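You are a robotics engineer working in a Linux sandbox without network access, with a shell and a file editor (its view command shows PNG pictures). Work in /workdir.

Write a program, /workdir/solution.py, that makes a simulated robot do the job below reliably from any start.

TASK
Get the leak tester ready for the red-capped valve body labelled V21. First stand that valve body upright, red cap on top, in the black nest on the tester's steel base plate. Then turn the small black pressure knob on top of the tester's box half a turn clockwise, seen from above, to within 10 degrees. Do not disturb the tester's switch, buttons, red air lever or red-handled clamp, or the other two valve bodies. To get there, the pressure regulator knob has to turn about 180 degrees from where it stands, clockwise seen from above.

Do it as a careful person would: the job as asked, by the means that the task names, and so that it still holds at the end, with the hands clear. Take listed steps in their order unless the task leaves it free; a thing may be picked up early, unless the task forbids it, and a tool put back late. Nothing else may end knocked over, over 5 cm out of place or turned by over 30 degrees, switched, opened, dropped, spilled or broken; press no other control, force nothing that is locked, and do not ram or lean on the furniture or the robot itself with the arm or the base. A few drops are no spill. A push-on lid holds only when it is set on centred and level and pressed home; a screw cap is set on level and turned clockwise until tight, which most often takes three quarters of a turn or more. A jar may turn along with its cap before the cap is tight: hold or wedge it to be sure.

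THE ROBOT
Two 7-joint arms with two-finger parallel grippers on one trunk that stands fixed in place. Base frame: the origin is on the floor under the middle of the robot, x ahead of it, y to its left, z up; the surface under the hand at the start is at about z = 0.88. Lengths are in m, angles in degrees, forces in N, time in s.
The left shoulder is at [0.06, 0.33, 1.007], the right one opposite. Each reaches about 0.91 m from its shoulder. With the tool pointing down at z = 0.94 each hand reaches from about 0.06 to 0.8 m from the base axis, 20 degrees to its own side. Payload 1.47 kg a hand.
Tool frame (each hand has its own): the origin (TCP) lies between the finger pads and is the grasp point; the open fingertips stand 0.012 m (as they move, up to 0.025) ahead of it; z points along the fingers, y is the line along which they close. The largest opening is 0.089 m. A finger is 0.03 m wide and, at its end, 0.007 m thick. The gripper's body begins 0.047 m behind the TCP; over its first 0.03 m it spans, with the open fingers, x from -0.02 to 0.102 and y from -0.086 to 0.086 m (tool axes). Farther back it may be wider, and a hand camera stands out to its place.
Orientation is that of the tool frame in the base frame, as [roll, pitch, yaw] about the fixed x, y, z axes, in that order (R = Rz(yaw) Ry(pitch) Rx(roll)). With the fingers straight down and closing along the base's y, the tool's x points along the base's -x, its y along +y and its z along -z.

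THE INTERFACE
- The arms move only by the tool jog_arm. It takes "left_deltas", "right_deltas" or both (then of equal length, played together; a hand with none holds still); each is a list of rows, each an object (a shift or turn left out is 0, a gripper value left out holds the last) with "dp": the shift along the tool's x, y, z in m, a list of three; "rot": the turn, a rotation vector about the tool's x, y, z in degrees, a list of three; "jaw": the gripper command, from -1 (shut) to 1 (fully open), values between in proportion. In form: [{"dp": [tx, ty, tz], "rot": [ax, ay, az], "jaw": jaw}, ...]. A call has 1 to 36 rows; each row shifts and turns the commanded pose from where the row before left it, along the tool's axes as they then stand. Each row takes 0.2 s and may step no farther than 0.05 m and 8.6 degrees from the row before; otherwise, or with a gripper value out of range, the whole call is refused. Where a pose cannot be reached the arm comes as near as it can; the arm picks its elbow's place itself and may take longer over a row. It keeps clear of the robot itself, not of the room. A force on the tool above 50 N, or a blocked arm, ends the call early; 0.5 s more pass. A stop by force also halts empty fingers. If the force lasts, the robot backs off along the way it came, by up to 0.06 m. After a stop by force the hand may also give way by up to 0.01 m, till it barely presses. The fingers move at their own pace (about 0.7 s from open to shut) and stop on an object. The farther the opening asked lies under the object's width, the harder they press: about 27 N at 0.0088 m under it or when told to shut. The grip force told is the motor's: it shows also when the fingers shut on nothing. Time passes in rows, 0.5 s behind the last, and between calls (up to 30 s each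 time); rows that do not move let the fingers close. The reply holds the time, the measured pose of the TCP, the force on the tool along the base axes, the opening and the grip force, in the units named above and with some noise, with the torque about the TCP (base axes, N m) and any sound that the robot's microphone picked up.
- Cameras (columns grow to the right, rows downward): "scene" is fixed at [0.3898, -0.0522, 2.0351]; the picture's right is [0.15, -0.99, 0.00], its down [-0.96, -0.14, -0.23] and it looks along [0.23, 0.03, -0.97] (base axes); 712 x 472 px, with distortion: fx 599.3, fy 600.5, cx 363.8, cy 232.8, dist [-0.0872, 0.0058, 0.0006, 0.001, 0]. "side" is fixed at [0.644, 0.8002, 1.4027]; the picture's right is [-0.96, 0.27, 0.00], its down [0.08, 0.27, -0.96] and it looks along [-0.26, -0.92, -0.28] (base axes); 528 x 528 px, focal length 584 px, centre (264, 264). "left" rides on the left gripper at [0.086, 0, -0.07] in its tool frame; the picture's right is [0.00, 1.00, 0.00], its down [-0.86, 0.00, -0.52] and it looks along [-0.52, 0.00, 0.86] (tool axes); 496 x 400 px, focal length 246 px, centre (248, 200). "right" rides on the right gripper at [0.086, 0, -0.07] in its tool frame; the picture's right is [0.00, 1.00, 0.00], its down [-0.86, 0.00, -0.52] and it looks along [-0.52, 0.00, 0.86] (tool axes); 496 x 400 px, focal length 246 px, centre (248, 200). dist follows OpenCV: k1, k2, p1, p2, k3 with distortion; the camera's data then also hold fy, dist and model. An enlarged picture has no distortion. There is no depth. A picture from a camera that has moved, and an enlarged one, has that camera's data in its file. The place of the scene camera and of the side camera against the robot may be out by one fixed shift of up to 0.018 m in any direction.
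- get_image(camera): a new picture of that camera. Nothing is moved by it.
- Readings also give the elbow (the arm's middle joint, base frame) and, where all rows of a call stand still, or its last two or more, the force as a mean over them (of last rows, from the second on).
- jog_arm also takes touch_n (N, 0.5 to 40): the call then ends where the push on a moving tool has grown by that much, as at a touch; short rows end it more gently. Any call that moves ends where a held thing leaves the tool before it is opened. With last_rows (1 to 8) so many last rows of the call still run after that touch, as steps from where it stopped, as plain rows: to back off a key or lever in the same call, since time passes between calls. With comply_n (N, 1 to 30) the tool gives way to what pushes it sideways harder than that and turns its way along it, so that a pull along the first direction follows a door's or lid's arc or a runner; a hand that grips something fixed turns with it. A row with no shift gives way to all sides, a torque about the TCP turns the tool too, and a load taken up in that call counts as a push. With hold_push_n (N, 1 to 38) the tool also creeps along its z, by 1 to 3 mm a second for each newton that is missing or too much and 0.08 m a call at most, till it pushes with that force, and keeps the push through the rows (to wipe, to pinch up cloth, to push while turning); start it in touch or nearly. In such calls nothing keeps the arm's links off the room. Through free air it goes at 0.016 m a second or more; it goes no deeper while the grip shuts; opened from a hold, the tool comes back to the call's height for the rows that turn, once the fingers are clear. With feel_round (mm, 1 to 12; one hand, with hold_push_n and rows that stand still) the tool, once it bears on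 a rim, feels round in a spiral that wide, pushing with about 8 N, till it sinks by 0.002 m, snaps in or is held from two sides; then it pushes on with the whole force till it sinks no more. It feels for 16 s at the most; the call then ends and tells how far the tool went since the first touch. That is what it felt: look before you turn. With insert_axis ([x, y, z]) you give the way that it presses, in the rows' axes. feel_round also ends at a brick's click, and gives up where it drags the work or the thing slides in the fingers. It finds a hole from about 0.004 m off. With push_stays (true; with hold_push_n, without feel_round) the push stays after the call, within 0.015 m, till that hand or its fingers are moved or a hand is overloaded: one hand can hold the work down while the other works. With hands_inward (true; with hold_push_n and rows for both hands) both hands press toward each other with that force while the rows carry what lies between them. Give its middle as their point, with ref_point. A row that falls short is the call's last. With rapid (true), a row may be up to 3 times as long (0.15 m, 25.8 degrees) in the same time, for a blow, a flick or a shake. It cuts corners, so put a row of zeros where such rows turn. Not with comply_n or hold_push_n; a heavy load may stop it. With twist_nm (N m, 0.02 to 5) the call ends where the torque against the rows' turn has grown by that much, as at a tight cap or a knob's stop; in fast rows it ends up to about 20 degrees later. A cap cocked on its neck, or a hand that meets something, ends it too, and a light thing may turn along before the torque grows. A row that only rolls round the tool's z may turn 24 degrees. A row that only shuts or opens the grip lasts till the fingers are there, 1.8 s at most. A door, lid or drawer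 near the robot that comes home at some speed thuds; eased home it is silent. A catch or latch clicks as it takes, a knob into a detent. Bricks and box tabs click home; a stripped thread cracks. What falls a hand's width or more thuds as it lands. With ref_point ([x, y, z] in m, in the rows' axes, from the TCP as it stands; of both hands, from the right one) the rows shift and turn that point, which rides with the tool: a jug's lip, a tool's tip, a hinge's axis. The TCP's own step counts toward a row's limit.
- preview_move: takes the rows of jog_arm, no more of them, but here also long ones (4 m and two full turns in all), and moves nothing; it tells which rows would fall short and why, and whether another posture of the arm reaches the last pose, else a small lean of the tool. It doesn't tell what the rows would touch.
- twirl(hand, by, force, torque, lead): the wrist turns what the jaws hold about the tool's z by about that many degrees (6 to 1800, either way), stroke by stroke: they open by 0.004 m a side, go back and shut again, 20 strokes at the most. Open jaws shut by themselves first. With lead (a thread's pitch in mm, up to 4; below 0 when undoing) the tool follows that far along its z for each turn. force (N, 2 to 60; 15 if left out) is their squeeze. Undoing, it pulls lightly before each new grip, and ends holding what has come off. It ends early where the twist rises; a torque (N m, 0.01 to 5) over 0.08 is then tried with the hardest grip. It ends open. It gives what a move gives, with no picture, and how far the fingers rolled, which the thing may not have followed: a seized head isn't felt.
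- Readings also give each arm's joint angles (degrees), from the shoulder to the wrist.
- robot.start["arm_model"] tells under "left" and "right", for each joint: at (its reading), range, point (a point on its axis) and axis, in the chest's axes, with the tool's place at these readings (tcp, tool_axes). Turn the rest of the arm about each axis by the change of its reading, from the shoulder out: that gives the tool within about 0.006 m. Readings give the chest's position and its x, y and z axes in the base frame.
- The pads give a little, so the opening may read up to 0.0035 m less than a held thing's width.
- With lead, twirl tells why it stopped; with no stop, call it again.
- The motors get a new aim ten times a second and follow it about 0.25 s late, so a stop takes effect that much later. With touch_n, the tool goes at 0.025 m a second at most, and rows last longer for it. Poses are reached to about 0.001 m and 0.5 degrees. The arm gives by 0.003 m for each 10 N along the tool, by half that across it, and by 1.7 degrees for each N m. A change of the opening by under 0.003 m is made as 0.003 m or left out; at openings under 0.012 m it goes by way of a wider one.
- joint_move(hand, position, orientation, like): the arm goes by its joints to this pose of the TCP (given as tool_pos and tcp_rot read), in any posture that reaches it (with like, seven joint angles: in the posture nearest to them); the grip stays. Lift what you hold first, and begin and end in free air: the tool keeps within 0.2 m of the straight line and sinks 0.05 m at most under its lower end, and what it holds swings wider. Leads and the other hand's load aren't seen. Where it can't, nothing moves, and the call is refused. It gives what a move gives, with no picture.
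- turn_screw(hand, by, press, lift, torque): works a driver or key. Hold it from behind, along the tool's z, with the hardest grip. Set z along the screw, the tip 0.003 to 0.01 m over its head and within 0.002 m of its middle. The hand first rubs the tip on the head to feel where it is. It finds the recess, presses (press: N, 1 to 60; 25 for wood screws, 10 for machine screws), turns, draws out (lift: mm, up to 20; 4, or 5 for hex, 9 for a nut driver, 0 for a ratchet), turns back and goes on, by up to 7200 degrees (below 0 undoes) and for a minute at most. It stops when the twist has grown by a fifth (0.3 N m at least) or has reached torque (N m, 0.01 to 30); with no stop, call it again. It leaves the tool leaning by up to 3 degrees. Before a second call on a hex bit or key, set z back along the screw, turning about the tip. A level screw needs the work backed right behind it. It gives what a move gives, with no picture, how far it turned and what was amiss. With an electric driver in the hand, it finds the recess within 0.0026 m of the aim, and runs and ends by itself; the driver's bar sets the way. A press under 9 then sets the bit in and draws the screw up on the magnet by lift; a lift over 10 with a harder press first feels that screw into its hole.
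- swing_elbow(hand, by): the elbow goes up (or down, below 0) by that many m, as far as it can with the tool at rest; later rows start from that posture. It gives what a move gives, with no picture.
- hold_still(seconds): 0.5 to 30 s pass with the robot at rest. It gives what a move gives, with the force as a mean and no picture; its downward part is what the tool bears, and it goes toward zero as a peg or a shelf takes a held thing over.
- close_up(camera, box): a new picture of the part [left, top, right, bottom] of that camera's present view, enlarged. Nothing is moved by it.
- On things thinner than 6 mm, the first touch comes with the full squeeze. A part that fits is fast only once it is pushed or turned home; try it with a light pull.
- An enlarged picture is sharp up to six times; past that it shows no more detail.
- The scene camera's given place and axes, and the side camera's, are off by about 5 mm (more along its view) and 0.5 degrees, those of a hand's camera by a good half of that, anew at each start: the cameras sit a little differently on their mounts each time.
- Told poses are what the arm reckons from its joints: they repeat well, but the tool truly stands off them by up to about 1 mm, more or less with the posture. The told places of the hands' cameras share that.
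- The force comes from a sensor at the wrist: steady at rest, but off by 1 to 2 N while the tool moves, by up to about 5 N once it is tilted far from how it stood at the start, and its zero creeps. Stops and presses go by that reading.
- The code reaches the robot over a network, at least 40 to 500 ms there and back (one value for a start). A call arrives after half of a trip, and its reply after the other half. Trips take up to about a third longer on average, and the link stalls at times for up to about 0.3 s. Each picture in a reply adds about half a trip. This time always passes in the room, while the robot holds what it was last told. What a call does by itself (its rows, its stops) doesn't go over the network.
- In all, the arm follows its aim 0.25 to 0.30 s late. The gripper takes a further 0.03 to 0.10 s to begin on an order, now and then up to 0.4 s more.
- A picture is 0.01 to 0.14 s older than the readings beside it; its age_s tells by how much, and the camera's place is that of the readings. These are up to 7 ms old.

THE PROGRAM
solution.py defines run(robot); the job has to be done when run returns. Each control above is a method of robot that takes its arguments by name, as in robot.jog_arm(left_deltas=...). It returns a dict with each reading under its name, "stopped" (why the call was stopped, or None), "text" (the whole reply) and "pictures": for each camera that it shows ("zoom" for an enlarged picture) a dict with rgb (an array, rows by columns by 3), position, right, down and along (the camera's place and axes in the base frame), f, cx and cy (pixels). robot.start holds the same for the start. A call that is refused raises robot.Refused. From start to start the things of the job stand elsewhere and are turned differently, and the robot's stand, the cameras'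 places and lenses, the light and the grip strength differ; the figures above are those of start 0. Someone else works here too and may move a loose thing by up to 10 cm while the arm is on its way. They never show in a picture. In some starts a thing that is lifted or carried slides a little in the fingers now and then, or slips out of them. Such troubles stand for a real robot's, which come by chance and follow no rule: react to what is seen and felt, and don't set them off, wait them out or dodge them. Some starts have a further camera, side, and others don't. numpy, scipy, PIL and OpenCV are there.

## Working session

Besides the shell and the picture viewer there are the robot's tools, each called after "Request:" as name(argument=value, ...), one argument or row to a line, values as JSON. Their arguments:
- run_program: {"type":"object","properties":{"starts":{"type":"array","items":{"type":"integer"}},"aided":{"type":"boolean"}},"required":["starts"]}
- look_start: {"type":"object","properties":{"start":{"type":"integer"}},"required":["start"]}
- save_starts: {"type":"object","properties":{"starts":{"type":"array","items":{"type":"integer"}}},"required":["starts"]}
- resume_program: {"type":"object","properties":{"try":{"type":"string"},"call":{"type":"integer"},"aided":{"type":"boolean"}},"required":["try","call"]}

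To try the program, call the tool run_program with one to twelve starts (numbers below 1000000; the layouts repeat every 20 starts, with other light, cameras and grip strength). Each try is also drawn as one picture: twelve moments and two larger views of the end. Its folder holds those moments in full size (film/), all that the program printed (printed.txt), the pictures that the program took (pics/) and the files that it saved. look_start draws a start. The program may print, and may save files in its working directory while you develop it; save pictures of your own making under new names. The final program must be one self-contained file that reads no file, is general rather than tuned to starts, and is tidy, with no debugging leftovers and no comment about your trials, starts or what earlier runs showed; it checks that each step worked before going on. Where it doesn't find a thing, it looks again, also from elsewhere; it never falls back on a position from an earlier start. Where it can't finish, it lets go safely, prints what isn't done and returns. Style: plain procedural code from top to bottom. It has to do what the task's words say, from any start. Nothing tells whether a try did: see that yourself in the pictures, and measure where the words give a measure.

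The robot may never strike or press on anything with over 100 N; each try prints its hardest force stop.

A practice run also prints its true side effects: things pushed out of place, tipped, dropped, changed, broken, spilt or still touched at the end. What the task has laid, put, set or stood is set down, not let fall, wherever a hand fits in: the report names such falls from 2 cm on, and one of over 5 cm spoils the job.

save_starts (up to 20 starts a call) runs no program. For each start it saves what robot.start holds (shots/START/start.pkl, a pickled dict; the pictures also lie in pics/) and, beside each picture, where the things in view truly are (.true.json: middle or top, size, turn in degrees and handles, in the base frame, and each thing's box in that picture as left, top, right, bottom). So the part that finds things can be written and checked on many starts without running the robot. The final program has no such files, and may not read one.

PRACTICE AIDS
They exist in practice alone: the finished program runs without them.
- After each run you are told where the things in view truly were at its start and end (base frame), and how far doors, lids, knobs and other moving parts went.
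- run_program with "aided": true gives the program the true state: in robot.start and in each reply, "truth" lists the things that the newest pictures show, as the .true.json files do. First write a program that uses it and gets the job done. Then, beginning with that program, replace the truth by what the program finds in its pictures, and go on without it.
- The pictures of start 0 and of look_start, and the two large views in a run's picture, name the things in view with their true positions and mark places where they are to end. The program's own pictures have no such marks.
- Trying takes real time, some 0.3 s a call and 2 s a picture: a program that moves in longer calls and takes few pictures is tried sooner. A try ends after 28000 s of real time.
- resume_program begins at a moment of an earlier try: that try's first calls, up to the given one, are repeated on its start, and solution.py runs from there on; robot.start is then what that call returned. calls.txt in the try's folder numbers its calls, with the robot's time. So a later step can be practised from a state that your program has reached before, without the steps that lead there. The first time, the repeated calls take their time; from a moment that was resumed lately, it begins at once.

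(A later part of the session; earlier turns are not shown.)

Request:
run_program(
  starts=[200,202,203,204,207,209,210,212,213,214,216,217],
)

```text
start 200: the program ran to its end; ended at 157 s after 101 calls; force stops 0; side effects: none; picture: runs/019_start200/film.png
truly, at the start (base frame, m): dispensing valve body middle [0.397, 0.145, 0.916], turned -86.0 degrees; leak tester nest top [0.619, -0.005, 0.904], turned -90.0 degrees; pressure regulator knob middle [0.698, -0.152, 1.094], turned to 0.0 degrees (shut 0.0, open 270.0); dispensing valve body middle [0.492, 0.14, 0.916], turned -97.0 degrees; dispensing valve body middle [0.587, 0.15, 0.916], turned -87.0 degrees; dust cap middle [0.398, 0.145, 0.948], turned -86.0 degrees; dust cap middle [0.493, 0.14, 0.948], turned -97.0 degrees
truly, at the end (base frame, m): dispensing valve body middle [0.62, -0.005, 0.94], turned -90.0 degrees; leak tester nest top [0.619, -0.005, 0.904], turned -90.0 degrees; pressure regulator knob middle [0.698, -0.152, 1.094], turned to 179.4 degrees (shut 0.0, open 270.0); dispensing valve body middle [0.492, 0.14, 0.916], turned -97.0 degrees; dispensing valve body middle [0.587, 0.15, 0.916], turned -87.0 degrees; dust cap middle [0.493, 0.14, 0.948], turned -97.0 degrees; dust cap middle [0.588, 0.15, 0.948], turned -87.0 degrees; press ram middle [0.63, -0.455, 1.043], slid to 0.0 (shut 0.0, open 0.026); press lever middle [0.688, -0.51, 1.164], turned to -0.0 degrees (shut 0.0, open 105.0); dust cap middle [0.621, -0.005, 0.973], turned -90.0 degrees; clamp pad middle [0.676, -0.005, 1.075], slid to -0.0 (shut 0.0, open 0.003); bronze bush middle [0.495, -0.38, 0.912], slid to 0.0 (shut 0.0, open 0.01); hex key middle [0.495, -0.02, 0.881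], turned -85.0 degrees; cross screwdriver middle [0.505, -0.22, 0.895], turned 86.0 degrees; vent button middle [0.645, -0.279, 0.932], slid to -0.0 (shut 0.0, open 0.003); stem guide block middle [0.495, -0.38, 0.895], turned -82.0 degrees
truly, parts that move: pressure regulator knob turns from 0 (shut) to 270 (open) degrees: 0 at the start, 0 to 179.4 on the way, 179.4 at the end; clamp pad slides from 0 (shut) to 3 (open) mm: -0 at the start, -0 to -0 on the way, -0 at the end; clamp bar turns from -3 (shut) to 90 (open) degrees: 82 at the start, 82 to 82 on the way, 82 at the end; toggle clamp turns from 0 (shut) to 95 (open) degrees: 95 at the start, 95 to 95 on the way, 95 at the end; tester power switch turns from -25 (shut) to 25 (open) degrees: -25 at the start, -25 to -25 on the way, -25 at the end; test button slides from 0 (shut) to 3 (open) mm: -0 at the start, -0 to -0 on the way, -0 at the end; vent button slides from 0 (shut) to 3 (open) mm: -0 at the start, -0 to -0 on the way, -0 at the end; press ram slides from 0 (shut) to 26 (open) mm: 0 at the start, 0 to 0 on the way, 0 at the end
Done: V21 stands in the nest, and the knob is turned 179 degrees clockwise.

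start 202: the program ran to its end; ended at 154 s after 98 calls; force stops 0; side effects: none; picture: runs/019_start202/film.png
truly, at the start (base frame, m): dispensing valve body middle [0.554, 0.23, 0.916], turned -86.0 degrees; leak tester nest top [0.669, 0.045, 0.904], turned -90.0 degrees; pressure regulator knob middle [0.748, -0.102, 1.094], turned to 0.0 degrees (shut 0.0, open 270.0); dispensing valve body middle [0.649, 0.225, 0.916], turned -97.0 degrees; dispensing valve body middle [0.744, 0.235, 0.916], turned -87.0 degrees
truly, at the end (base frame, m): dispensing valve body middle [0.67, 0.045, 0.94], turned -90.0 degrees; leak tester nest top [0.669, 0.045, 0.904], turned -90.0 degrees; pressure regulator knob middle [0.748, -0.102, 1.094], turned to 178.4 degrees (shut 0.0, open 270.0); dispensing valve body middle [0.649, 0.225, 0.916], turned -97.0 degrees; dispensing valve body middle [0.744, 0.235, 0.916], turned -87.0 degrees; press ram middle [0.68, -0.405, 1.043], slid to 0.0 (shut 0.0, open 0.026); press lever middle [0.738, -0.46, 1.164], turned to -0.0 degrees (shut 0.0, open 105.0); bronze bush middle [0.545, -0.33, 0.912], slid to 0.0 (shut 0.0, open 0.01); stem guide block middle [0.545, -0.33, 0.895], turned -82.0 degrees; dust cap middle [0.65, 0.225, 0.948], turned -97.0 degrees; bronze bush middle [0.54, -0.415, 0.912], slid to 0.0 (shut 0.0, open 0.01); hex key middle [0.545, 0.03, 0.881], turned -85.0 degrees; cross screwdriver middle [0.555, -0.17, 0.895], turned 86.0 degrees; blue rag middle [0.379, -0.193, 0.881], its own corners [[0.241, -0.076, 0.881], [0.257, -0.314, 0.881], [0.5, -0.302, 0.881], [0.485, -0.065, 0.882]], 100% lying open; ink pad middle [0.435, -0.395, 0.886], turned -88.0 degrees; dust cap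 middle [0.67, 0.045, 0.973], turned -90.0 degrees
truly, parts that move: pressure regulator knob turns from 0 (shut) to 270 (open) degrees: 0 at the start, 0 to 178.4 on the way, 178.4 at the end; clamp pad slides from 0 (shut) to 3 (open) mm: -0 at the start, -0 to -0 on the way, -0 at the end; clamp bar turns from -3 (shut) to 90 (open) degrees: 82 at the start, 82 to 82 on the way, 82 at the end; toggle clamp turns from 0 (shut) to 95 (open) degrees: 95 at the start, 95 to 95 on the way, 95 at the end; tester power switch turns from -25 (shut) to 25 (open) degrees: -25 at the start, -25 to -25 on the way, -25 at the end; test button slides from 0 (shut) to 3 (open) mm: -0 at the start, -0 to -0 on the way, -0 at the end; vent button slides from 0 (shut) to 3 (open) mm: -0 at the start, -0 to -0 on the way, -0 at the end; press ram slides from 0 (shut) to 26 (open) mm: 0 at the start, 0 to 0 on the way, 0 at the end
Done: V21 stands in the nest, and the knob is turned 179 degrees clockwise.

start 203: the program ran to its end; ended at 143 s after 98 calls; force stops 0; side effects: none; picture: runs/019_start203/film.png
truly, at the start (base frame, m): dispensing valve body middle [0.534, 0.195, 0.916], turned -86.0 degrees; leak tester nest top [0.619, 0.045, 0.904], turned -90.0 degrees; pressure regulator knob middle [0.698, -0.102, 1.094], turned to 0.0 degrees (shut 0.0, open 270.0); dispensing valve body middle [0.629, 0.19, 0.916], turned -97.0 degrees; dispensing valve body middle [0.724, 0.2, 0.916], turned -87.0 degrees; blue rag middle [0.329, -0.193, 0.881], its own corners [[0.191, -0.076, 0.881], [0.207, -0.314, 0.881], [0.45, -0.302, 0.881], [0.435, -0.064, 0.882]], 100% lying open
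truly, at the end (base frame, m): dispensing valve body middle [0.62, 0.045, 0.94], turned -90.0 degrees; leak tester nest top [0.619, 0.045, 0.904], turned -90.0 degrees; pressure regulator knob middle [0.698, -0.102, 1.094], turned to 179.5 degrees (shut 0.0, open 270.0); dispensing valve body middle [0.629, 0.19, 0.916], turned -97.0 degrees; dispensing valve body middle [0.724, 0.2, 0.916], turned -87.0 degrees; press ram middle [0.63, -0.405, 1.043], slid to 0.0 (shut 0.0, open 0.026); press lever middle [0.688, -0.46, 1.164], turned to -0.0 degrees (shut 0.0, open 105.0); bronze bush middle [0.495, -0.33, 0.912], slid to 0.0 (shut 0.0, open 0.01); dust cap middle [0.63, 0.19, 0.948], turned -97.0 degrees; dust cap middle [0.62, 0.045, 0.973], turned -90.0 degrees; clamp pad middle [0.676, 0.045, 1.075], slid to -0.0 (shut 0.0, open 0.003); hex key middle [0.495, 0.03, 0.881], turned -85.0 degrees; stem guide block middle [0.495, -0.33, 0.895], turned -82.0 degrees; bronze bush middle [0.49, -0.415, 0.912], slid to 0.0 (shut 0.0, open 0.01); cross screwdriver middle [0.505, -0.17, 0.895], turned 86.0 degrees; vent button middle [0.645, -0.229, 0.932], slid to -0.0 (shut 0.0, open 0.003)
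truly, parts that move: pressure regulator knob turns from 0 (shut) to 270 (open) degrees: 0 at the start, 0 to 179.6 on the way, 179.5 at the end; clamp pad slides from 0 (shut) to 3 (open) mm: -0 at the start, -0 to -0 on the way, -0 at the end; clamp bar turns from -3 (shut) to 90 (open) degrees: 82 at the start, 82 to 82 on the way, 82 at the end; toggle clamp turns from 0 (shut) to 95 (open) degrees: 95 at the start, 95 to 95 on the way, 95 at the end; tester power switch turns from -25 (shut) to 25 (open) degrees: -25 at the start, -25 to -25 on the way, -25 at the end; test button slides from 0 (shut) to 3 (open) mm: -0 at the start, -0 to -0 on the way, -0 at the end; vent button slides from 0 (shut) to 3 (open) mm: -0 at the start, -0 to -0 on the way, -0 at the end; press ram slides from 0 (shut) to 26 (open) mm: 0 at the start, 0 to 0 on the way, 0 at the end
Done: V21 stands in the nest, and the knob is turned 180 degrees clockwise.

start 204: the program ran to its end; ended at 135 s after 95 calls; force stops 0; side effects: none; picture: runs/019_start204/film.png
truly, at the start (base frame, m): dispensing valve body middle [0.554, 0.044, 0.916], turned -86.0 degrees; leak tester nest top [0.669, -0.055, 0.904], turned -90.0 degrees; pressure regulator knob middle [0.748, -0.202, 1.094], turned to 0.0 degrees (shut 0.0, open 270.0); dispensing valve body middle [0.649, 0.039, 0.916], turned -97.0 degrees; dispensing valve body middle [0.744, 0.049, 0.916], turned -87.0 degrees; dust cap middle [0.555, 0.044, 0.948], turned -86.0 degrees
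truly, at the end (base frame, m): dispensing valve body middle [0.67, -0.056, 0.94], turned -90.0 degrees; leak tester nest top [0.669, -0.055, 0.904], turned -90.0 degrees; pressure regulator knob middle [0.748, -0.202, 1.094], turned to 180.8 degrees (shut 0.0, open 270.0); dispensing valve body middle [0.649, 0.039, 0.916], turned -97.0 degrees; dispensing valve body middle [0.744, 0.049, 0.916], turned -87.0 degrees; dust cap middle [0.65, 0.039, 0.948], turned -97.0 degrees; cross screwdriver middle [0.555, -0.27, 0.895], turned 86.0 degrees; blue rag middle [0.379, -0.293, 0.881], its own corners [[0.241, -0.176, 0.881], [0.257, -0.414, 0.881], [0.5, -0.402, 0.881], [0.485, -0.164, 0.882]], 100% lying open; hex key middle [0.545, -0.07, 0.881], turned -85.0 degrees; bronze bush middle [0.545, -0.43, 0.912], slid to 0.0 (shut 0.0, open 0.01); press ram middle [0.68, -0.505, 1.043], slid to 0.0 (shut 0.0, open 0.026); clamp pad middle [0.726, -0.055, 1.075], slid to -0.0 (shut 0.0, open 0.003); dust cap middle [0.671, -0.056, 0.973], turned -90.0 degrees; stem guide block middle [0.545, -0.43, 0.895], turned -82.0 degrees; test button middle [0.695, -0.265, 0.932], slid to -0.0 (shut 0.0, open 0.003); vent button middle [0.695, -0.329, 0.932], slid to -0.0 (shut 0.0, open 0.003)
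truly, parts that move: pressure regulator knob turns from 0 (shut) to 270 (open) degrees: 0 at the start, 0 to 180.8 on the way, 180.8 at the end; clamp pad slides from 0 (shut) to 3 (open) mm: -0 at the start, -0 to -0 on the way, -0 at the end; clamp bar turns from -3 (shut) to 90 (open) degrees: 82 at the start, 82 to 82 on the way, 82 at the end; tester power switch turns from -25 (shut) to 25 (open) degrees: -25 at the start, -25 to -25 on the way, -25 at the end; toggle clamp turns from 0 (shut) to 95 (open) degrees: 95 at the start, 95 to 95 on the way, 95 at the end; test button slides from 0 (shut) to 3 (open) mm: -0 at the start, -0 to -0 on the way, -0 at the end; vent button slides from 0 (shut) to 3 (open) mm: -0 at the start, -0 to -0 on the way, -0 at the end; bronze bush slides from 0 (shut) to 10 (open) mm: 0 at the start, 0 to 0 on the way, 0 at the end
Done: V21 stands in the nest, and the knob is turned 181 degrees clockwise.

start 207: the program ran to its end; ended at 153 s after 101 calls; force stops 0; side effects: none; picture: runs/019_start207/film.png
truly, at the start (base frame, m): dispensing valve body middle [0.462, 0.145, 0.916], turned -86.0 degrees; leak tester nest top [0.669, -0.005, 0.904], turned -90.0 degrees; pressure regulator knob middle [0.748, -0.152, 1.094], turned to 0.0 degrees (shut 0.0, open 270.0); dispensing valve body middle [0.557, 0.14, 0.916], turned -97.0 degrees; dispensing valve body middle [0.652, 0.15, 0.916], turned -87.0 degrees; dust cap middle [0.463, 0.145, 0.948], turned -86.0 degrees
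truly, at the end (base frame, m): dispensing valve body middle [0.67, -0.004, 0.94], turned -90.0 degrees; leak tester nest top [0.669, -0.005, 0.904], turned -90.0 degrees; pressure regulator knob middle [0.748, -0.152, 1.094], turned to 179.6 degrees (shut 0.0, open 270.0); dispensing valve body middle [0.557, 0.14, 0.916], turned -97.0 degrees; dispensing valve body middle [0.652, 0.15, 0.916], turned -87.0 degrees; dust cap middle [0.558, 0.14, 0.948], turned -97.0 degrees; press ram middle [0.68, -0.455, 1.043], slid to 0.0 (shut 0.0, open 0.026); bronze bush middle [0.545, -0.38, 0.912], slid to 0.0 (shut 0.0, open 0.01); dust cap middle [0.653, 0.15, 0.948], turned -87.0 degrees; cross screwdriver middle [0.555, -0.22, 0.895], turned 86.0 degrees; blue rag middle [0.379, -0.243, 0.881], its own corners [[0.241, -0.126, 0.881], [0.257, -0.364, 0.881], [0.5, -0.352, 0.881], [0.485, -0.115, 0.882]], 100% lying open; hex key middle [0.545, -0.02, 0.881], turned -85.0 degrees; stem guide block middle [0.545, -0.38, 0.895], turned -82.0 degrees; press lever middle [0.738, -0.51, 1.164], turned to -0.0 degrees (shut 0.0, open 105.0); dust cap middle [0.671, -0.004, 0.973], turned -90.0 degrees; bronze bush middle [0.54, -0.465, 0.912], slid to 0.0 (shut 0.0, open 0.01)
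truly, parts that move: pressure regulator knob turns from 0 (shut) to 270 (open) degrees: 0 at the start, 0 to 179.6 on the way, 179.6 at the end; clamp pad slides from 0 (shut) to 3 (open) mm: -0 at the start, -0 to -0 on the way, -0 at the end; clamp bar turns from -3 (shut) to 90 (open) degrees: 82 at the start, 82 to 82 on the way, 82 at the end; toggle clamp turns from 0 (shut) to 95 (open) degrees: 95 at the start, 95 to 95 on the way, 95 at the end; tester power switch turns from -25 (shut) to 25 (open) degrees: -25 at the start, -25 to -25 on the way, -25 at the end; test button slides from 0 (shut) to 3 (open) mm: -0 at the start, -0 to -0 on the way, -0 at the end; vent button slides from 0 (shut) to 3 (open) mm: -0 at the start, -0 to -0 on the way, -0 at the end; press ram slides from 0 (shut) to 26 (open) mm: 0 at the start, 0 to 0 on the way, 0 at the end
Done: V21 stands in the nest, and the knob is turned 179 degrees clockwise.

start 209: the program ran to its end; ended at 165 s after 95 calls; force stops 0; side effects: none; picture: runs/019_start209/film.png
truly, at the start (base frame, m): dispensing valve body middle [0.576, 0.145, 0.916], turned -86.0 degrees; leak tester nest top [0.619, -0.005, 0.904], turned -90.0 degrees; pressure regulator knob middle [0.698, -0.152, 1.094], turned to 0.0 degrees (shut 0.0, open 270.0); dispensing valve body middle [0.671, 0.14, 0.916], turned -97.0 degrees; dispensing valve body middle [0.766, 0.15, 0.916], turned -87.0 degrees
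truly, at the end (base frame, m): dispensing valve body middle [0.62, -0.005, 0.94], turned -90.0 degrees; leak tester nest top [0.619, -0.005, 0.904], turned -90.0 degrees; pressure regulator knob middle [0.698, -0.152, 1.094], turned to 178.9 degrees (shut 0.0, open 270.0); dispensing valve body middle [0.671, 0.14, 0.916], turned -97.0 degrees; dispensing valve body middle [0.766, 0.15, 0.916], turned -87.0 degrees; press ram middle [0.63, -0.455, 1.043], slid to 0.0 (shut 0.0, open 0.026); press lever middle [0.688, -0.51, 1.164], turned to -0.0 degrees (shut 0.0, open 105.0); dust cap middle [0.62, -0.005, 0.973], turned -90.0 degrees; clamp pad middle [0.676, -0.005, 1.075], slid to -0.0 (shut 0.0, open 0.003); hex key middle [0.495, -0.02, 0.881], turned -85.0 degrees; bronze bush middle [0.495, -0.38, 0.912], slid to 0.0 (shut 0.0, open 0.01); cross screwdriver middle [0.505, -0.22, 0.895], turned 86.0 degrees; vent button middle [0.645, -0.279, 0.932], slid to -0.0 (shut 0.0, open 0.003); stem guide block middle [0.495, -0.38, 0.895], turned -82.0 degrees; test button middle [0.645, -0.215, 0.932], slid to -0.0 (shut 0.0, open 0.003); clamp bar middle [0.694, -0.005, 1.038], turned to 82.0 degrees (shut -3.0, open 90.0)
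truly, parts that move: pressure regulator knob turns from 0 (shut) to 270 (open) degrees: 0 at the start, 0 to 178.9 on the way, 178.9 at the end; clamp pad slides from 0 (shut) to 3 (open) mm: -0 at the start, -0 to -0 on the way, -0 at the end; clamp bar turns from -3 (shut) to 90 (open) degrees: 82 at the start, 82 to 82 on the way, 82 at the end; toggle clamp turns from 0 (shut) to 95 (open) degrees: 95 at the start, 95 to 95 on the way, 95 at the end; tester power switch turns from -25 (shut) to 25 (open) degrees: -25 at the start, -25 to -25 on the way, -25 at the end; test button slides from 0 (shut) to 3 (open) mm: -0 at the start, -0 to -0 on the way, -0 at the end; vent button slides from 0 (shut) to 3 (open) mm: -0 at the start, -0 to -0 on the way, -0 at the end; press ram slides from 0 (shut) to 26 (open) mm: 0 at the start, 0 to 0 on the way, 0 at the end
Done: V21 stands in the nest, and the knob is turned 179 degrees clockwise.

start 210: the program ran to its end; ended at 145 s after 101 calls; force stops 0; side effects: none; picture: runs/019_start210/film.png
truly, at the start (base frame, m): dispensing valve body middle [0.461, 0.195, 0.916], turned -86.0 degrees; leak tester nest top [0.669, 0.045, 0.904], turned -90.0 degrees; pressure regulator knob middle [0.748, -0.102, 1.094], turned to 0.0 degrees (shut 0.0, open 270.0); dispensing valve body middle [0.556, 0.19, 0.916], turned -97.0 degrees; dispensing valve body middle [0.651, 0.2, 0.916], turned -87.0 degrees; dust cap middle [0.462, 0.195, 0.948], turned -86.0 degrees
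truly, at the end (base frame, m): dispensing valve body middle [0.669, 0.045, 0.94], turned -90.0 degrees; leak tester nest top [0.669, 0.045, 0.904], turned -90.0 degrees; pressure regulator knob middle [0.748, -0.102, 1.094], turned to 177.9 degrees (shut 0.0, open 270.0); dispensing valve body middle [0.556, 0.19, 0.916], turned -97.0 degrees; dispensing valve body middle [0.651, 0.2, 0.916], turned -87.0 degrees; dust cap middle [0.557, 0.19, 0.948], turned -97.0 degrees; press ram middle [0.68, -0.405, 1.043], slid to 0.0 (shut 0.0, open 0.026); press lever middle [0.738, -0.46, 1.164], turned to -0.0 degrees (shut 0.0, open 105.0); bronze bush middle [0.545, -0.33, 0.912], slid to 0.0 (shut 0.0, open 0.01); dust cap middle [0.652, 0.2, 0.948], turned -87.0 degrees; stem guide block middle [0.545, -0.33, 0.895], turned -82.0 degrees; bronze bush middle [0.54, -0.415, 0.912], slid to 0.0 (shut 0.0, open 0.01); hex key middle [0.545, 0.03, 0.881], turned -85.0 degrees; cross screwdriver middle [0.555, -0.17, 0.895], turned 86.0 degrees; blue rag middle [0.379, -0.193, 0.881], its own corners [[0.241, -0.076, 0.881], [0.257, -0.314, 0.881], [0.5, -0.302, 0.881], [0.485, -0.065, 0.882]], 100% lying open; ink pad middle [0.435, -0.395, 0.886], turned -88.0 degrees
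truly, parts that move: pressure regulator knob turns from 0 (shut) to 270 (open) degrees: 0 at the start, 0 to 177.9 on the way, 177.9 at the end; clamp pad slides from 0 (shut) to 3 (open) mm: -0 at the start, -0 to -0 on the way, -0 at the end; clamp bar turns from -3 (shut) to 90 (open) degrees: 82 at the start, 82 to 82 on the way, 82 at the end; toggle clamp turns from 0 (shut) to 95 (open) degrees: 95 at the start, 95 to 95 on the way, 95 at the end; tester power switch turns from -25 (shut) to 25 (open) degrees: -25 at the start, -25 to -25 on the way, -25 at the end; test button slides from 0 (shut) to 3 (open) mm: -0 at the start, -0 to -0 on the way, -0 at the end; vent button slides from 0 (shut) to 3 (open) mm: -0 at the start, -0 to -0 on the way, -0 at the end; press ram slides from 0 (shut) to 26 (open) mm: 0 at the start, 0 to 0 on the way, 0 at the end
Done: V21 stands in the nest, and the knob is turned 179 degrees clockwise.

start 212: the program ran to its end; ended at 170 s after 95 calls; force stops 0; side effects: none; picture: runs/019_start212/film.png
truly, at the start (base frame, m): dispensing valve body middle [0.504, 0.053, 0.916], turned -86.0 degrees; leak tester nest top [0.619, -0.055, 0.904], turned -90.0 degrees; pressure regulator knob middle [0.698, -0.202, 1.094], turned to 0.0 degrees (shut 0.0, open 270.0); dispensing valve body middle [0.599, 0.048, 0.916], turned -97.0 degrees; dispensing valve body middle [0.694, 0.058, 0.916], turned -87.0 degrees; dust cap middle [0.505, 0.053, 0.948], turned -86.0 degrees
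truly, at the end (base frame, m): dispensing valve body middle [0.62, -0.055, 0.94], turned -90.0 degrees; leak tester nest top [0.619, -0.055, 0.904], turned -90.0 degrees; pressure regulator knob middle [0.698, -0.202, 1.094], turned to 181.4 degrees (shut 0.0, open 270.0); dispensing valve body middle [0.599, 0.048, 0.916], turned -97.0 degrees; dispensing valve body middle [0.694, 0.058, 0.916], turned -87.0 degrees; dust cap middle [0.6, 0.048, 0.948], turned -97.0 degrees; dust cap middle [0.62, -0.055, 0.973], turned -90.0 degrees; clamp pad middle [0.676, -0.055, 1.075], slid to -0.0 (shut 0.0, open 0.003); hex key middle [0.495, -0.07, 0.881], turned -85.0 degrees; press ram middle [0.63, -0.505, 1.043], slid to 0.0 (shut 0.0, open 0.026); cross screwdriver middle [0.505, -0.27, 0.895], turned 86.0 degrees; test button middle [0.645, -0.265, 0.932], slid to -0.0 (shut 0.0, open 0.003); bronze bush middle [0.495, -0.43, 0.912], slid to 0.0 (shut 0.0, open 0.01); vent button middle [0.645, -0.329, 0.932], slid to -0.0 (shut 0.0, open 0.003); tester power switch middle [0.638, -0.188, 0.928], turned to -25.0 degrees (shut -25.0, open 25.0); clamp bar middle [0.694, -0.055, 1.038], turned to 82.0 degrees (shut -3.0, open 90.0)
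truly, parts that move: pressure regulator knob turns from 0 (shut) to 270 (open) degrees: 0 at the start, 0 to 181.4 on the way, 181.4 at the end; clamp pad slides from 0 (shut) to 3 (open) mm: -0 at the start, -0 to -0 on the way, -0 at the end; clamp bar turns from -3 (shut) to 90 (open) degrees: 82 at the start, 82 to 82 on the way, 82 at the end; toggle clamp turns from 0 (shut) to 95 (open) degrees: 95 at the start, 95 to 95 on the way, 95 at the end; tester power switch turns from -25 (shut) to 25 (open) degrees: -25 at the start, -25 to -25 on the way, -25 at the end; test button slides from 0 (shut) to 3 (open) mm: -0 at the start, -0 to -0 on the way, -0 at the end; vent button slides from 0 (shut) to 3 (open) mm: -0 at the start, -0 to -0 on the way, -0 at the end; press ram slides from 0 (shut) to 26 (open) mm: 0 at the start, 0 to 0 on the way, 0 at the end
Done: V21 stands in the nest, and the knob is turned 182 degrees clockwise.

start 213: the program ran to its end; ended at 150 s after 104 calls; force stops 0; side effects: none; picture: runs/019_start213/film.png
truly, at the start (base frame, m): dispensing valve body middle [0.325, 0.095, 0.916], turned -86.0 degrees; leak tester nest top [0.619, -0.055, 0.904], turned -90.0 degrees; pressure regulator knob middle [0.698, -0.202, 1.094], turned to 0.0 degrees (shut 0.0, open 270.0); dispensing valve body middle [0.42, 0.09, 0.916], turned -97.0 degrees; dispensing valve body middle [0.515, 0.1, 0.916], turned -87.0 degrees; dust cap middle [0.326, 0.095, 0.948], turned -86.0 degrees; dust cap middle [0.421, 0.09, 0.948], turned -97.0 degrees; dust cap middle [0.516, 0.1, 0.948], turned -87.0 degrees
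truly, at the end (base frame, m): dispensing valve body middle [0.62, -0.055, 0.94], turned -90.0 degrees; leak tester nest top [0.619, -0.055, 0.904], turned -90.0 degrees; pressure regulator knob middle [0.698, -0.202, 1.094], turned to 180.6 degrees (shut 0.0, open 270.0); dispensing valve body middle [0.42, 0.09, 0.916], turned -97.0 degrees; dispensing valve body middle [0.515, 0.1, 0.916], turned -87.0 degrees; dust cap middle [0.421, 0.09, 0.948], turned -97.0 degrees; dust cap middle [0.516, 0.1, 0.948], turned -87.0 degrees; dust cap middle [0.621, -0.055, 0.973], turned -90.0 degrees; clamp pad middle [0.676, -0.055, 1.075], slid to -0.0 (shut 0.0, open 0.003); hex key middle [0.495, -0.07, 0.881], turned -85.0 degrees; press ram middle [0.63, -0.505, 1.043], slid to 0.0 (shut 0.0, open 0.026); cross screwdriver middle [0.505, -0.27, 0.895], turned 86.0 degrees; test button middle [0.645, -0.265, 0.932], slid to -0.0 (shut 0.0, open 0.003); bronze bush middle [0.495, -0.43, 0.912], slid to 0.0 (shut 0.0, open 0.01); vent button middle [0.645, -0.329, 0.932], slid to -0.0 (shut 0.0, open 0.003); tester power switch middle [0.638, -0.188, 0.928], turned to -25.0 degrees (shut -25.0, open 25.0)
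truly, parts that move: pressure regulator knob turns from 0 (shut) to 270 (open) degrees: 0 at the start, 0 to 180.6 on the way, 180.6 at the end; clamp pad slides from 0 (shut) to 3 (open) mm: -0 at the start, -0 to -0 on the way, -0 at the end; clamp bar turns from -3 (shut) to 90 (open) degrees: 82 at the start, 82 to 82 on the way, 82 at the end; toggle clamp turns from 0 (shut) to 95 (open) degrees: 95 at the start, 95 to 95 on the way, 95 at the end; tester power switch turns from -25 (shut) to 25 (open) degrees: -25 at the start, -25 to -25 on the way, -25 at the end; test button slides from 0 (shut) to 3 (open) mm: -0 at the start, -0 to -0 on the way, -0 at the end; vent button slides from 0 (shut) to 3 (open) mm: -0 at the start, -0 to -0 on the way, -0 at the end; press ram slides from 0 (shut) to 26 (open) mm: 0 at the start, 0 to 0 on the way, 0 at the end
Done: V21 stands in the nest, and the knob is turned 181 degrees clockwise.

start 214: the program ran to its end; ended at 182 s after 119 calls; force stops 0; side effects: none; picture: runs/019_start214/film.png
truly, at the start (base frame, m): dispensing valve body middle [0.604, 0.114, 0.916], turned -86.0 degrees; leak tester nest top [0.719, -0.005, 0.904], turned -90.0 degrees; pressure regulator knob middle [0.798, -0.152, 1.094], turned to 0.0 degrees (shut 0.0, open 270.0); dispensing valve body middle [0.699, 0.109, 0.916], turned -97.0 degrees; dispensing valve body middle [0.794, 0.119, 0.916], turned -87.0 degrees
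truly, at the end (base frame, m): dispensing valve body middle [0.72, -0.005, 0.94], turned -90.0 degrees; leak tester nest top [0.719, -0.005, 0.904], turned -90.0 degrees; pressure regulator knob middle [0.798, -0.152, 1.094], turned to 180.4 degrees (shut 0.0, open 270.0); dispensing valve body middle [0.699, 0.109, 0.916], turned -97.0 degrees; dispensing valve body middle [0.794, 0.119, 0.916], turned -87.0 degrees; blue rag middle [0.429, -0.243, 0.881], its own corners [[0.291, -0.126, 0.881], [0.307, -0.364, 0.881], [0.55, -0.352, 0.881], [0.535, -0.115, 0.882]], 100% lying open; bronze bush middle [0.595, -0.38, 0.912], slid to 0.0 (shut 0.0, open 0.01); cross screwdriver middle [0.605, -0.22, 0.895], turned 86.0 degrees; press ram middle [0.73, -0.455, 1.043], slid to 0.0 (shut 0.0, open 0.026); stem guide block middle [0.595, -0.38, 0.895], turned -82.0 degrees; test record slip middle [0.375, -0.416, 0.881], its own corners [[0.325, -0.382, 0.88], [0.325, -0.45, 0.88], [0.425, -0.45, 0.88], [0.425, -0.382, 0.88]], 100% lying open; ink pad middle [0.485, -0.445, 0.886], turned -88.0 degrees; hex key middle [0.595, -0.02, 0.881], turned -85.0 degrees; dust cap middle [0.7, 0.109, 0.948], turned -97.0 degrees; bronze bush middle [0.59, -0.465, 0.912], slid to 0.0 (shut 0.0, open 0.01); press lever middle [0.788, -0.51, 1.164], turned to -0.0 degrees (shut 0.0, open 105.0)
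truly, parts that move: pressure regulator knob turns from 0 (shut) to 270 (open) degrees: 0 at the start, 0 to 180.4 on the way, 180.4 at the end; clamp pad slides from 0 (shut) to 3 (open) mm: -0 at the start, -0 to -0 on the way, -0 at the end; clamp bar turns from -3 (shut) to 90 (open) degrees: 82 at the start, 82 to 82 on the way, 82 at the end; toggle clamp turns from 0 (shut) to 95 (open) degrees: 95 at the start, 95 to 95 on the way, 95 at the end; tester power switch turns from -25 (shut) to 25 (open) degrees: -25 at the start, -25 to -25 on the way, -25 at the end; test button slides from 0 (shut) to 3 (open) mm: -0 at the start, -0 to -0 on the way, -0 at the end; vent button slides from 0 (shut) to 3 (open) mm: -0 at the start, -0 to -0 on the way, -0 at the end; bronze bush slides from 0 (shut) to 10 (open) mm: 0 at the start, 0 to 0 on the way, 0 at the end
Done: V21 stands in the nest, and the knob is turned 181 degrees clockwise.

start 216: the program ran to its end; ended at 129 s after 92 calls; force stops 0; side effects: none; picture: runs/019_start216/film.png
truly, at the start (base frame, m): dispensing valve body middle [0.601, 0.145, 0.916], turned -86.0 degrees; leak tester nest top [0.619, -0.005, 0.904], turned -90.0 degrees; pressure regulator knob middle [0.698, -0.152, 1.094], turned to 0.0 degrees (shut 0.0, open 270.0); dispensing valve body middle [0.696, 0.14, 0.916], turned -97.0 degrees; dispensing valve body middle [0.791, 0.15, 0.916], turned -87.0 degrees
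truly, at the end (base frame, m): dispensing valve body middle [0.619, -0.005, 0.94], turned -90.0 degrees; leak tester nest top [0.619, -0.005, 0.904], turned -90.0 degrees; pressure regulator knob middle [0.698, -0.152, 1.094], turned to 177.9 degrees (shut 0.0, open 270.0); dispensing valve body middle [0.696, 0.14, 0.916], turned -97.0 degrees; dispensing valve body middle [0.791, 0.15, 0.916], turned -87.0 degrees; press ram middle [0.63, -0.455, 1.043], slid to 0.0 (shut 0.0, open 0.026); press lever middle [0.688, -0.51, 1.164], turned to -0.0 degrees (shut 0.0, open 105.0); dust cap middle [0.62, -0.005, 0.973], turned -90.0 degrees; bronze bush middle [0.495, -0.38, 0.912], slid to 0.0 (shut 0.0, open 0.01); clamp pad middle [0.676, -0.005, 1.075], slid to -0.0 (shut 0.0, open 0.003); hex key middle [0.495, -0.02, 0.881], turned -85.0 degrees; cross screwdriver middle [0.505, -0.22, 0.895], turned 86.0 degrees; vent button middle [0.645, -0.279, 0.932], slid to -0.0 (shut 0.0, open 0.003); stem guide block middle [0.495, -0.38, 0.895], turned -82.0 degrees; test button middle [0.645, -0.215, 0.932], slid to -0.0 (shut 0.0, open 0.003); clamp bar middle [0.694, -0.005, 1.038], turned to 82.0 degrees (shut -3.0, open 90.0)
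truly, parts that move: pressure regulator knob turns from 0 (shut) to 270 (open) degrees: 0 at the start, 0 to 177.9 on the way, 177.9 at the end; clamp pad slides from 0 (shut) to 3 (open) mm: -0 at the start, -0 to -0 on the way, -0 at the end; clamp bar turns from -3 (shut) to 90 (open) degrees: 82 at the start, 82 to 82 on the way, 82 at the end; toggle clamp turns from 0 (shut) to 95 (open) degrees: 95 at the start, 95 to 95 on the way, 95 at the end; tester power switch turns from -25 (shut) to 25 (open) degrees: -25 at the start, -25 to -25 on the way, -25 at the end; test button slides from 0 (shut) to 3 (open) mm: -0 at the start, -0 to -0 on the way, -0 at the end; vent button slides from 0 (shut) to 3 (open) mm: -0 at the start, -0 to -0 on the way, -0 at the end; press ram slides from 0 (shut) to 26 (open) mm: 0 at the start, 0 to 0 on the way, 0 at the end
Done: V21 stands in the nest, and the knob is turned 180 degrees clockwise.

start 217: the program ran to its end; ended at 240 s after 146 calls; force stops 0; side effects: none; picture: runs/019_start217/film.png
truly, at the start (base frame, m): dispensing valve body middle [0.521, 0.195, 0.916], turned -86.0 degrees; leak tester nest top [0.669, 0.045, 0.904], turned -90.0 degrees; pressure regulator knob middle [0.748, -0.102, 1.094], turned to 0.0 degrees (shut 0.0, open 270.0); dispensing valve body middle [0.616, 0.19, 0.916], turned -97.0 degrees; dispensing valve body middle [0.711, 0.2, 0.916], turned -87.0 degrees; dust cap middle [0.522, 0.195, 0.948], turned -86.0 degrees
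truly, at the end (base frame, m): dispensing valve body middle [0.67, 0.044, 0.94], turned -90.0 degrees; leak tester nest top [0.669, 0.045, 0.904], turned -90.0 degrees; pressure regulator knob middle [0.748, -0.102, 1.094], turned to 177.7 degrees (shut 0.0, open 270.0); dispensing valve body middle [0.616, 0.19, 0.916], turned -97.0 degrees; dispensing valve body middle [0.711, 0.2, 0.916], turned -87.0 degrees; press ram middle [0.68, -0.405, 1.043], slid to 0.0 (shut 0.0, open 0.026); dust cap middle [0.617, 0.19, 0.948], turned -97.0 degrees; press lever middle [0.738, -0.46, 1.164], turned to -0.0 degrees (shut 0.0, open 105.0); bronze bush middle [0.545, -0.33, 0.912], slid to 0.0 (shut 0.0, open 0.01); stem guide block middle [0.545, -0.33, 0.895], turned -82.0 degrees; bronze bush middle [0.54, -0.415, 0.912], slid to 0.0 (shut 0.0, open 0.01); hex key middle [0.545, 0.03, 0.881], turned -85.0 degrees; cross screwdriver middle [0.555, -0.17, 0.895], turned 86.0 degrees; blue rag middle [0.379, -0.193, 0.881], its own corners [[0.241, -0.076, 0.881], [0.257, -0.314, 0.881], [0.5, -0.302, 0.881], [0.485, -0.065, 0.882]], 100% lying open; ink pad middle [0.435, -0.395, 0.886], turned -88.0 degrees; dust cap middle [0.671, 0.044, 0.973], turned -90.0 degrees
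truly, parts that move: pressure regulator knob turns from 0 (shut) to 270 (open) degrees: 0 at the start, 0 to 177.7 on the way, 177.7 at the end; clamp pad slides from 0 (shut) to 3 (open) mm: -0 at the start, -0 to -0 on the way, -0 at the end; clamp bar turns from -3 (shut) to 90 (open) degrees: 82 at the start, 82 to 82 on the way, 82 at the end; tester power switch turns from -25 (shut) to 25 (open) degrees: -25 at the start, -25 to -25 on the way, -25 at the end; toggle clamp turns from 0 (shut) to 95 (open) degrees: 95 at the start, 95 to 95 on the way, 95 at the end; test button slides from 0 (shut) to 3 (open) mm: -0 at the start, -0 to -0 on the way, -0 at the end; vent button slides from 0 (shut) to 3 (open) mm: -0 at the start, -0 to -0 on the way, -0 at the end; press ram slides from 0 (shut) to 26 (open) mm: 0 at the start, 0 to 0 on the way, 0 at the end
Done: V21 stands in the nest, and the knob is turned 178 degrees clockwise.
```

```bash
cd /workdir && ls runs | tail -30 && cat runs/019_start217/calls.txt | cut -c1-170 | head -160; cat runs/019_start217/printed.txt
```

```text
013_start8
014_start37
015_start1
015_start11
015_start15
015_start18
015_start5
015_start8
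016_start0
016_start1
016_start13
016_start14
016_start17
016_start4
016_start7
016_start8
017_start0
018_start20
019_start200
019_start202
019_start203
019_start204
019_start207
019_start209
019_start210
019_start212
019_start213
019_start214
019_start216
019_start217
1 2.3 s jog_arm
2 2.6 s get_image
3 5.7 s jog_arm
4 6.0 s get_image
5 6.5 s close_up
6 8.7 s jog_arm
7 9.1 s close_up
8 12.6 s jog_arm
9 12.9 s get_image
10 15.4 s jog_arm
11 15.8 s get_image
12 16.3 s close_up
13 18.3 s jog_arm
14 18.6 s close_up
15 19.2 s get_image
16 21.0 s jog_arm
17 22.3 s hold_still
18 26.8 s jog_arm
19 27.1 s close_up
20 28.9 s jog_arm
21 30.2 s hold_still
22 30.6 s close_up
23 32.7 s jog_arm
24 34.0 s jog_arm
25 35.3 s hold_still
26 35.6 s close_up
27 38.1 s jog_arm
28 39.5 s hold_still
29 41.7 s jog_arm
30 43.2 s jog_arm
31 44.5 s hold_still
32 47.0 s jog_arm
33 47.3 s get_image
34 49.9 s jog_arm
35 50.2 s get_image
36 50.8 s close_up
37 52.8 s jog_arm
38 53.1 s close_up
39 53.7 s get_image
40 55.5 s jog_arm
41 56.8 s hold_still
42 61.3 s jog_arm
43 61.6 s close_up
44 63.4 s jog_arm
45 64.7 s hold_still
46 65.0 s close_up
47 67.1 s jog_arm
48 68.4 s jog_arm
49 69.8 s hold_still
50 70.1 s close_up
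51 72.0 s jog_arm
52 73.3 s hold_still
53 75.6 s jog_arm
54 76.8 s jog_arm
55 78.2 s hold_still
56 80.6 s jog_arm
57 81.0 s get_image
58 83.5 s jog_arm
59 83.9 s get_image
60 84.5 s close_up
61 86.5 s jog_arm
62 86.9 s close_up
63 87.5 s get_image
64 89.2 s jog_arm
65 90.5 s hold_still
66 95.0 s jog_arm
67 95.3 s close_up
68 97.1 s jog_arm
69 98.4 s hold_still
70 98.8 s close_up
71 100.8 s jog_arm
72 105.7 s jog_arm
73 106.0 s close_up
74 107.8 s jog_arm
75 112.4 s jog_arm
76 112.8 s close_up
77 114.6 s jog_arm
78 119.3 s jog_arm
79 119.6 s close_up
80 121.5 s jog_arm
81 125.4 s jog_arm
82 125.7 s close_up
83 127.5 s jog_arm
84 127.8 s close_up
85 131.2 s jog_arm
86 132.6 s hold_still
87 132.9 s close_up
88 134.5 s jog_arm
89 135.8 s hold_still
90 138.1 s jog_arm
91 139.3 s jog_arm
92 140.6 s hold_still
93 142.1 s jog_arm
94 142.5 s close_up
95 146.1 s jog_arm
96 149.8 s joint_move
97 151.1 s hold_still
98 151.4 s get_image
99 154.5 s jog_arm
100 155.0 s get_image
101 156.7 s jog_arm
102 157.0 s close_up
103 159.3 s jog_arm
104 161.9 s jog_arm
105 163.4 s jog_arm
106 164.8 s hold_still
107 168.0 s jog_arm
108 169.5 s jog_arm
109 170.8 s hold_still
110 172.5 s jog_arm
111 174.5 s jog_arm
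112 174.9 s close_up
113 177.2 s jog_arm
114 179.8 s jog_arm
115 181.3 s jog_arm
116 182.7 s hold_still
117 186.9 s jog_arm
118 189.0 s jog_arm
119 190.3 s hold_still
120 192.0 s jog_arm
121 194.0 s jog_arm
122 194.4 s close_up
123 196.7 s jog_arm
124 199.3 s jog_arm
125 200.8 s jog_arm
126 202.1 s hold_still
127 205.4 s jog_arm
128 206.9 s jog_arm
129 208.2 s hold_still
130 209.9 s jog_arm
131 212.0 s jog_arm
132 212.3 s close_up
133 214.6 s jog_arm
134 217.2 s jog_arm
135 218.7 s jog_arm
136 220.0 s hold_still
137 223.3 s jog_arm
138 224.8 s jog_arm
139 226.1 s hold_still
140 227.8 s jog_arm
141 229.8 s jog_arm
142 230.2 s close_up
143 233.3 s jog_arm
144 236.6 s jog_arm
145 236.9 s close_up
146 240.3 s jog_arm
Done: V21 stands in the nest, and the knob is turned 178 degrees clockwise.
```

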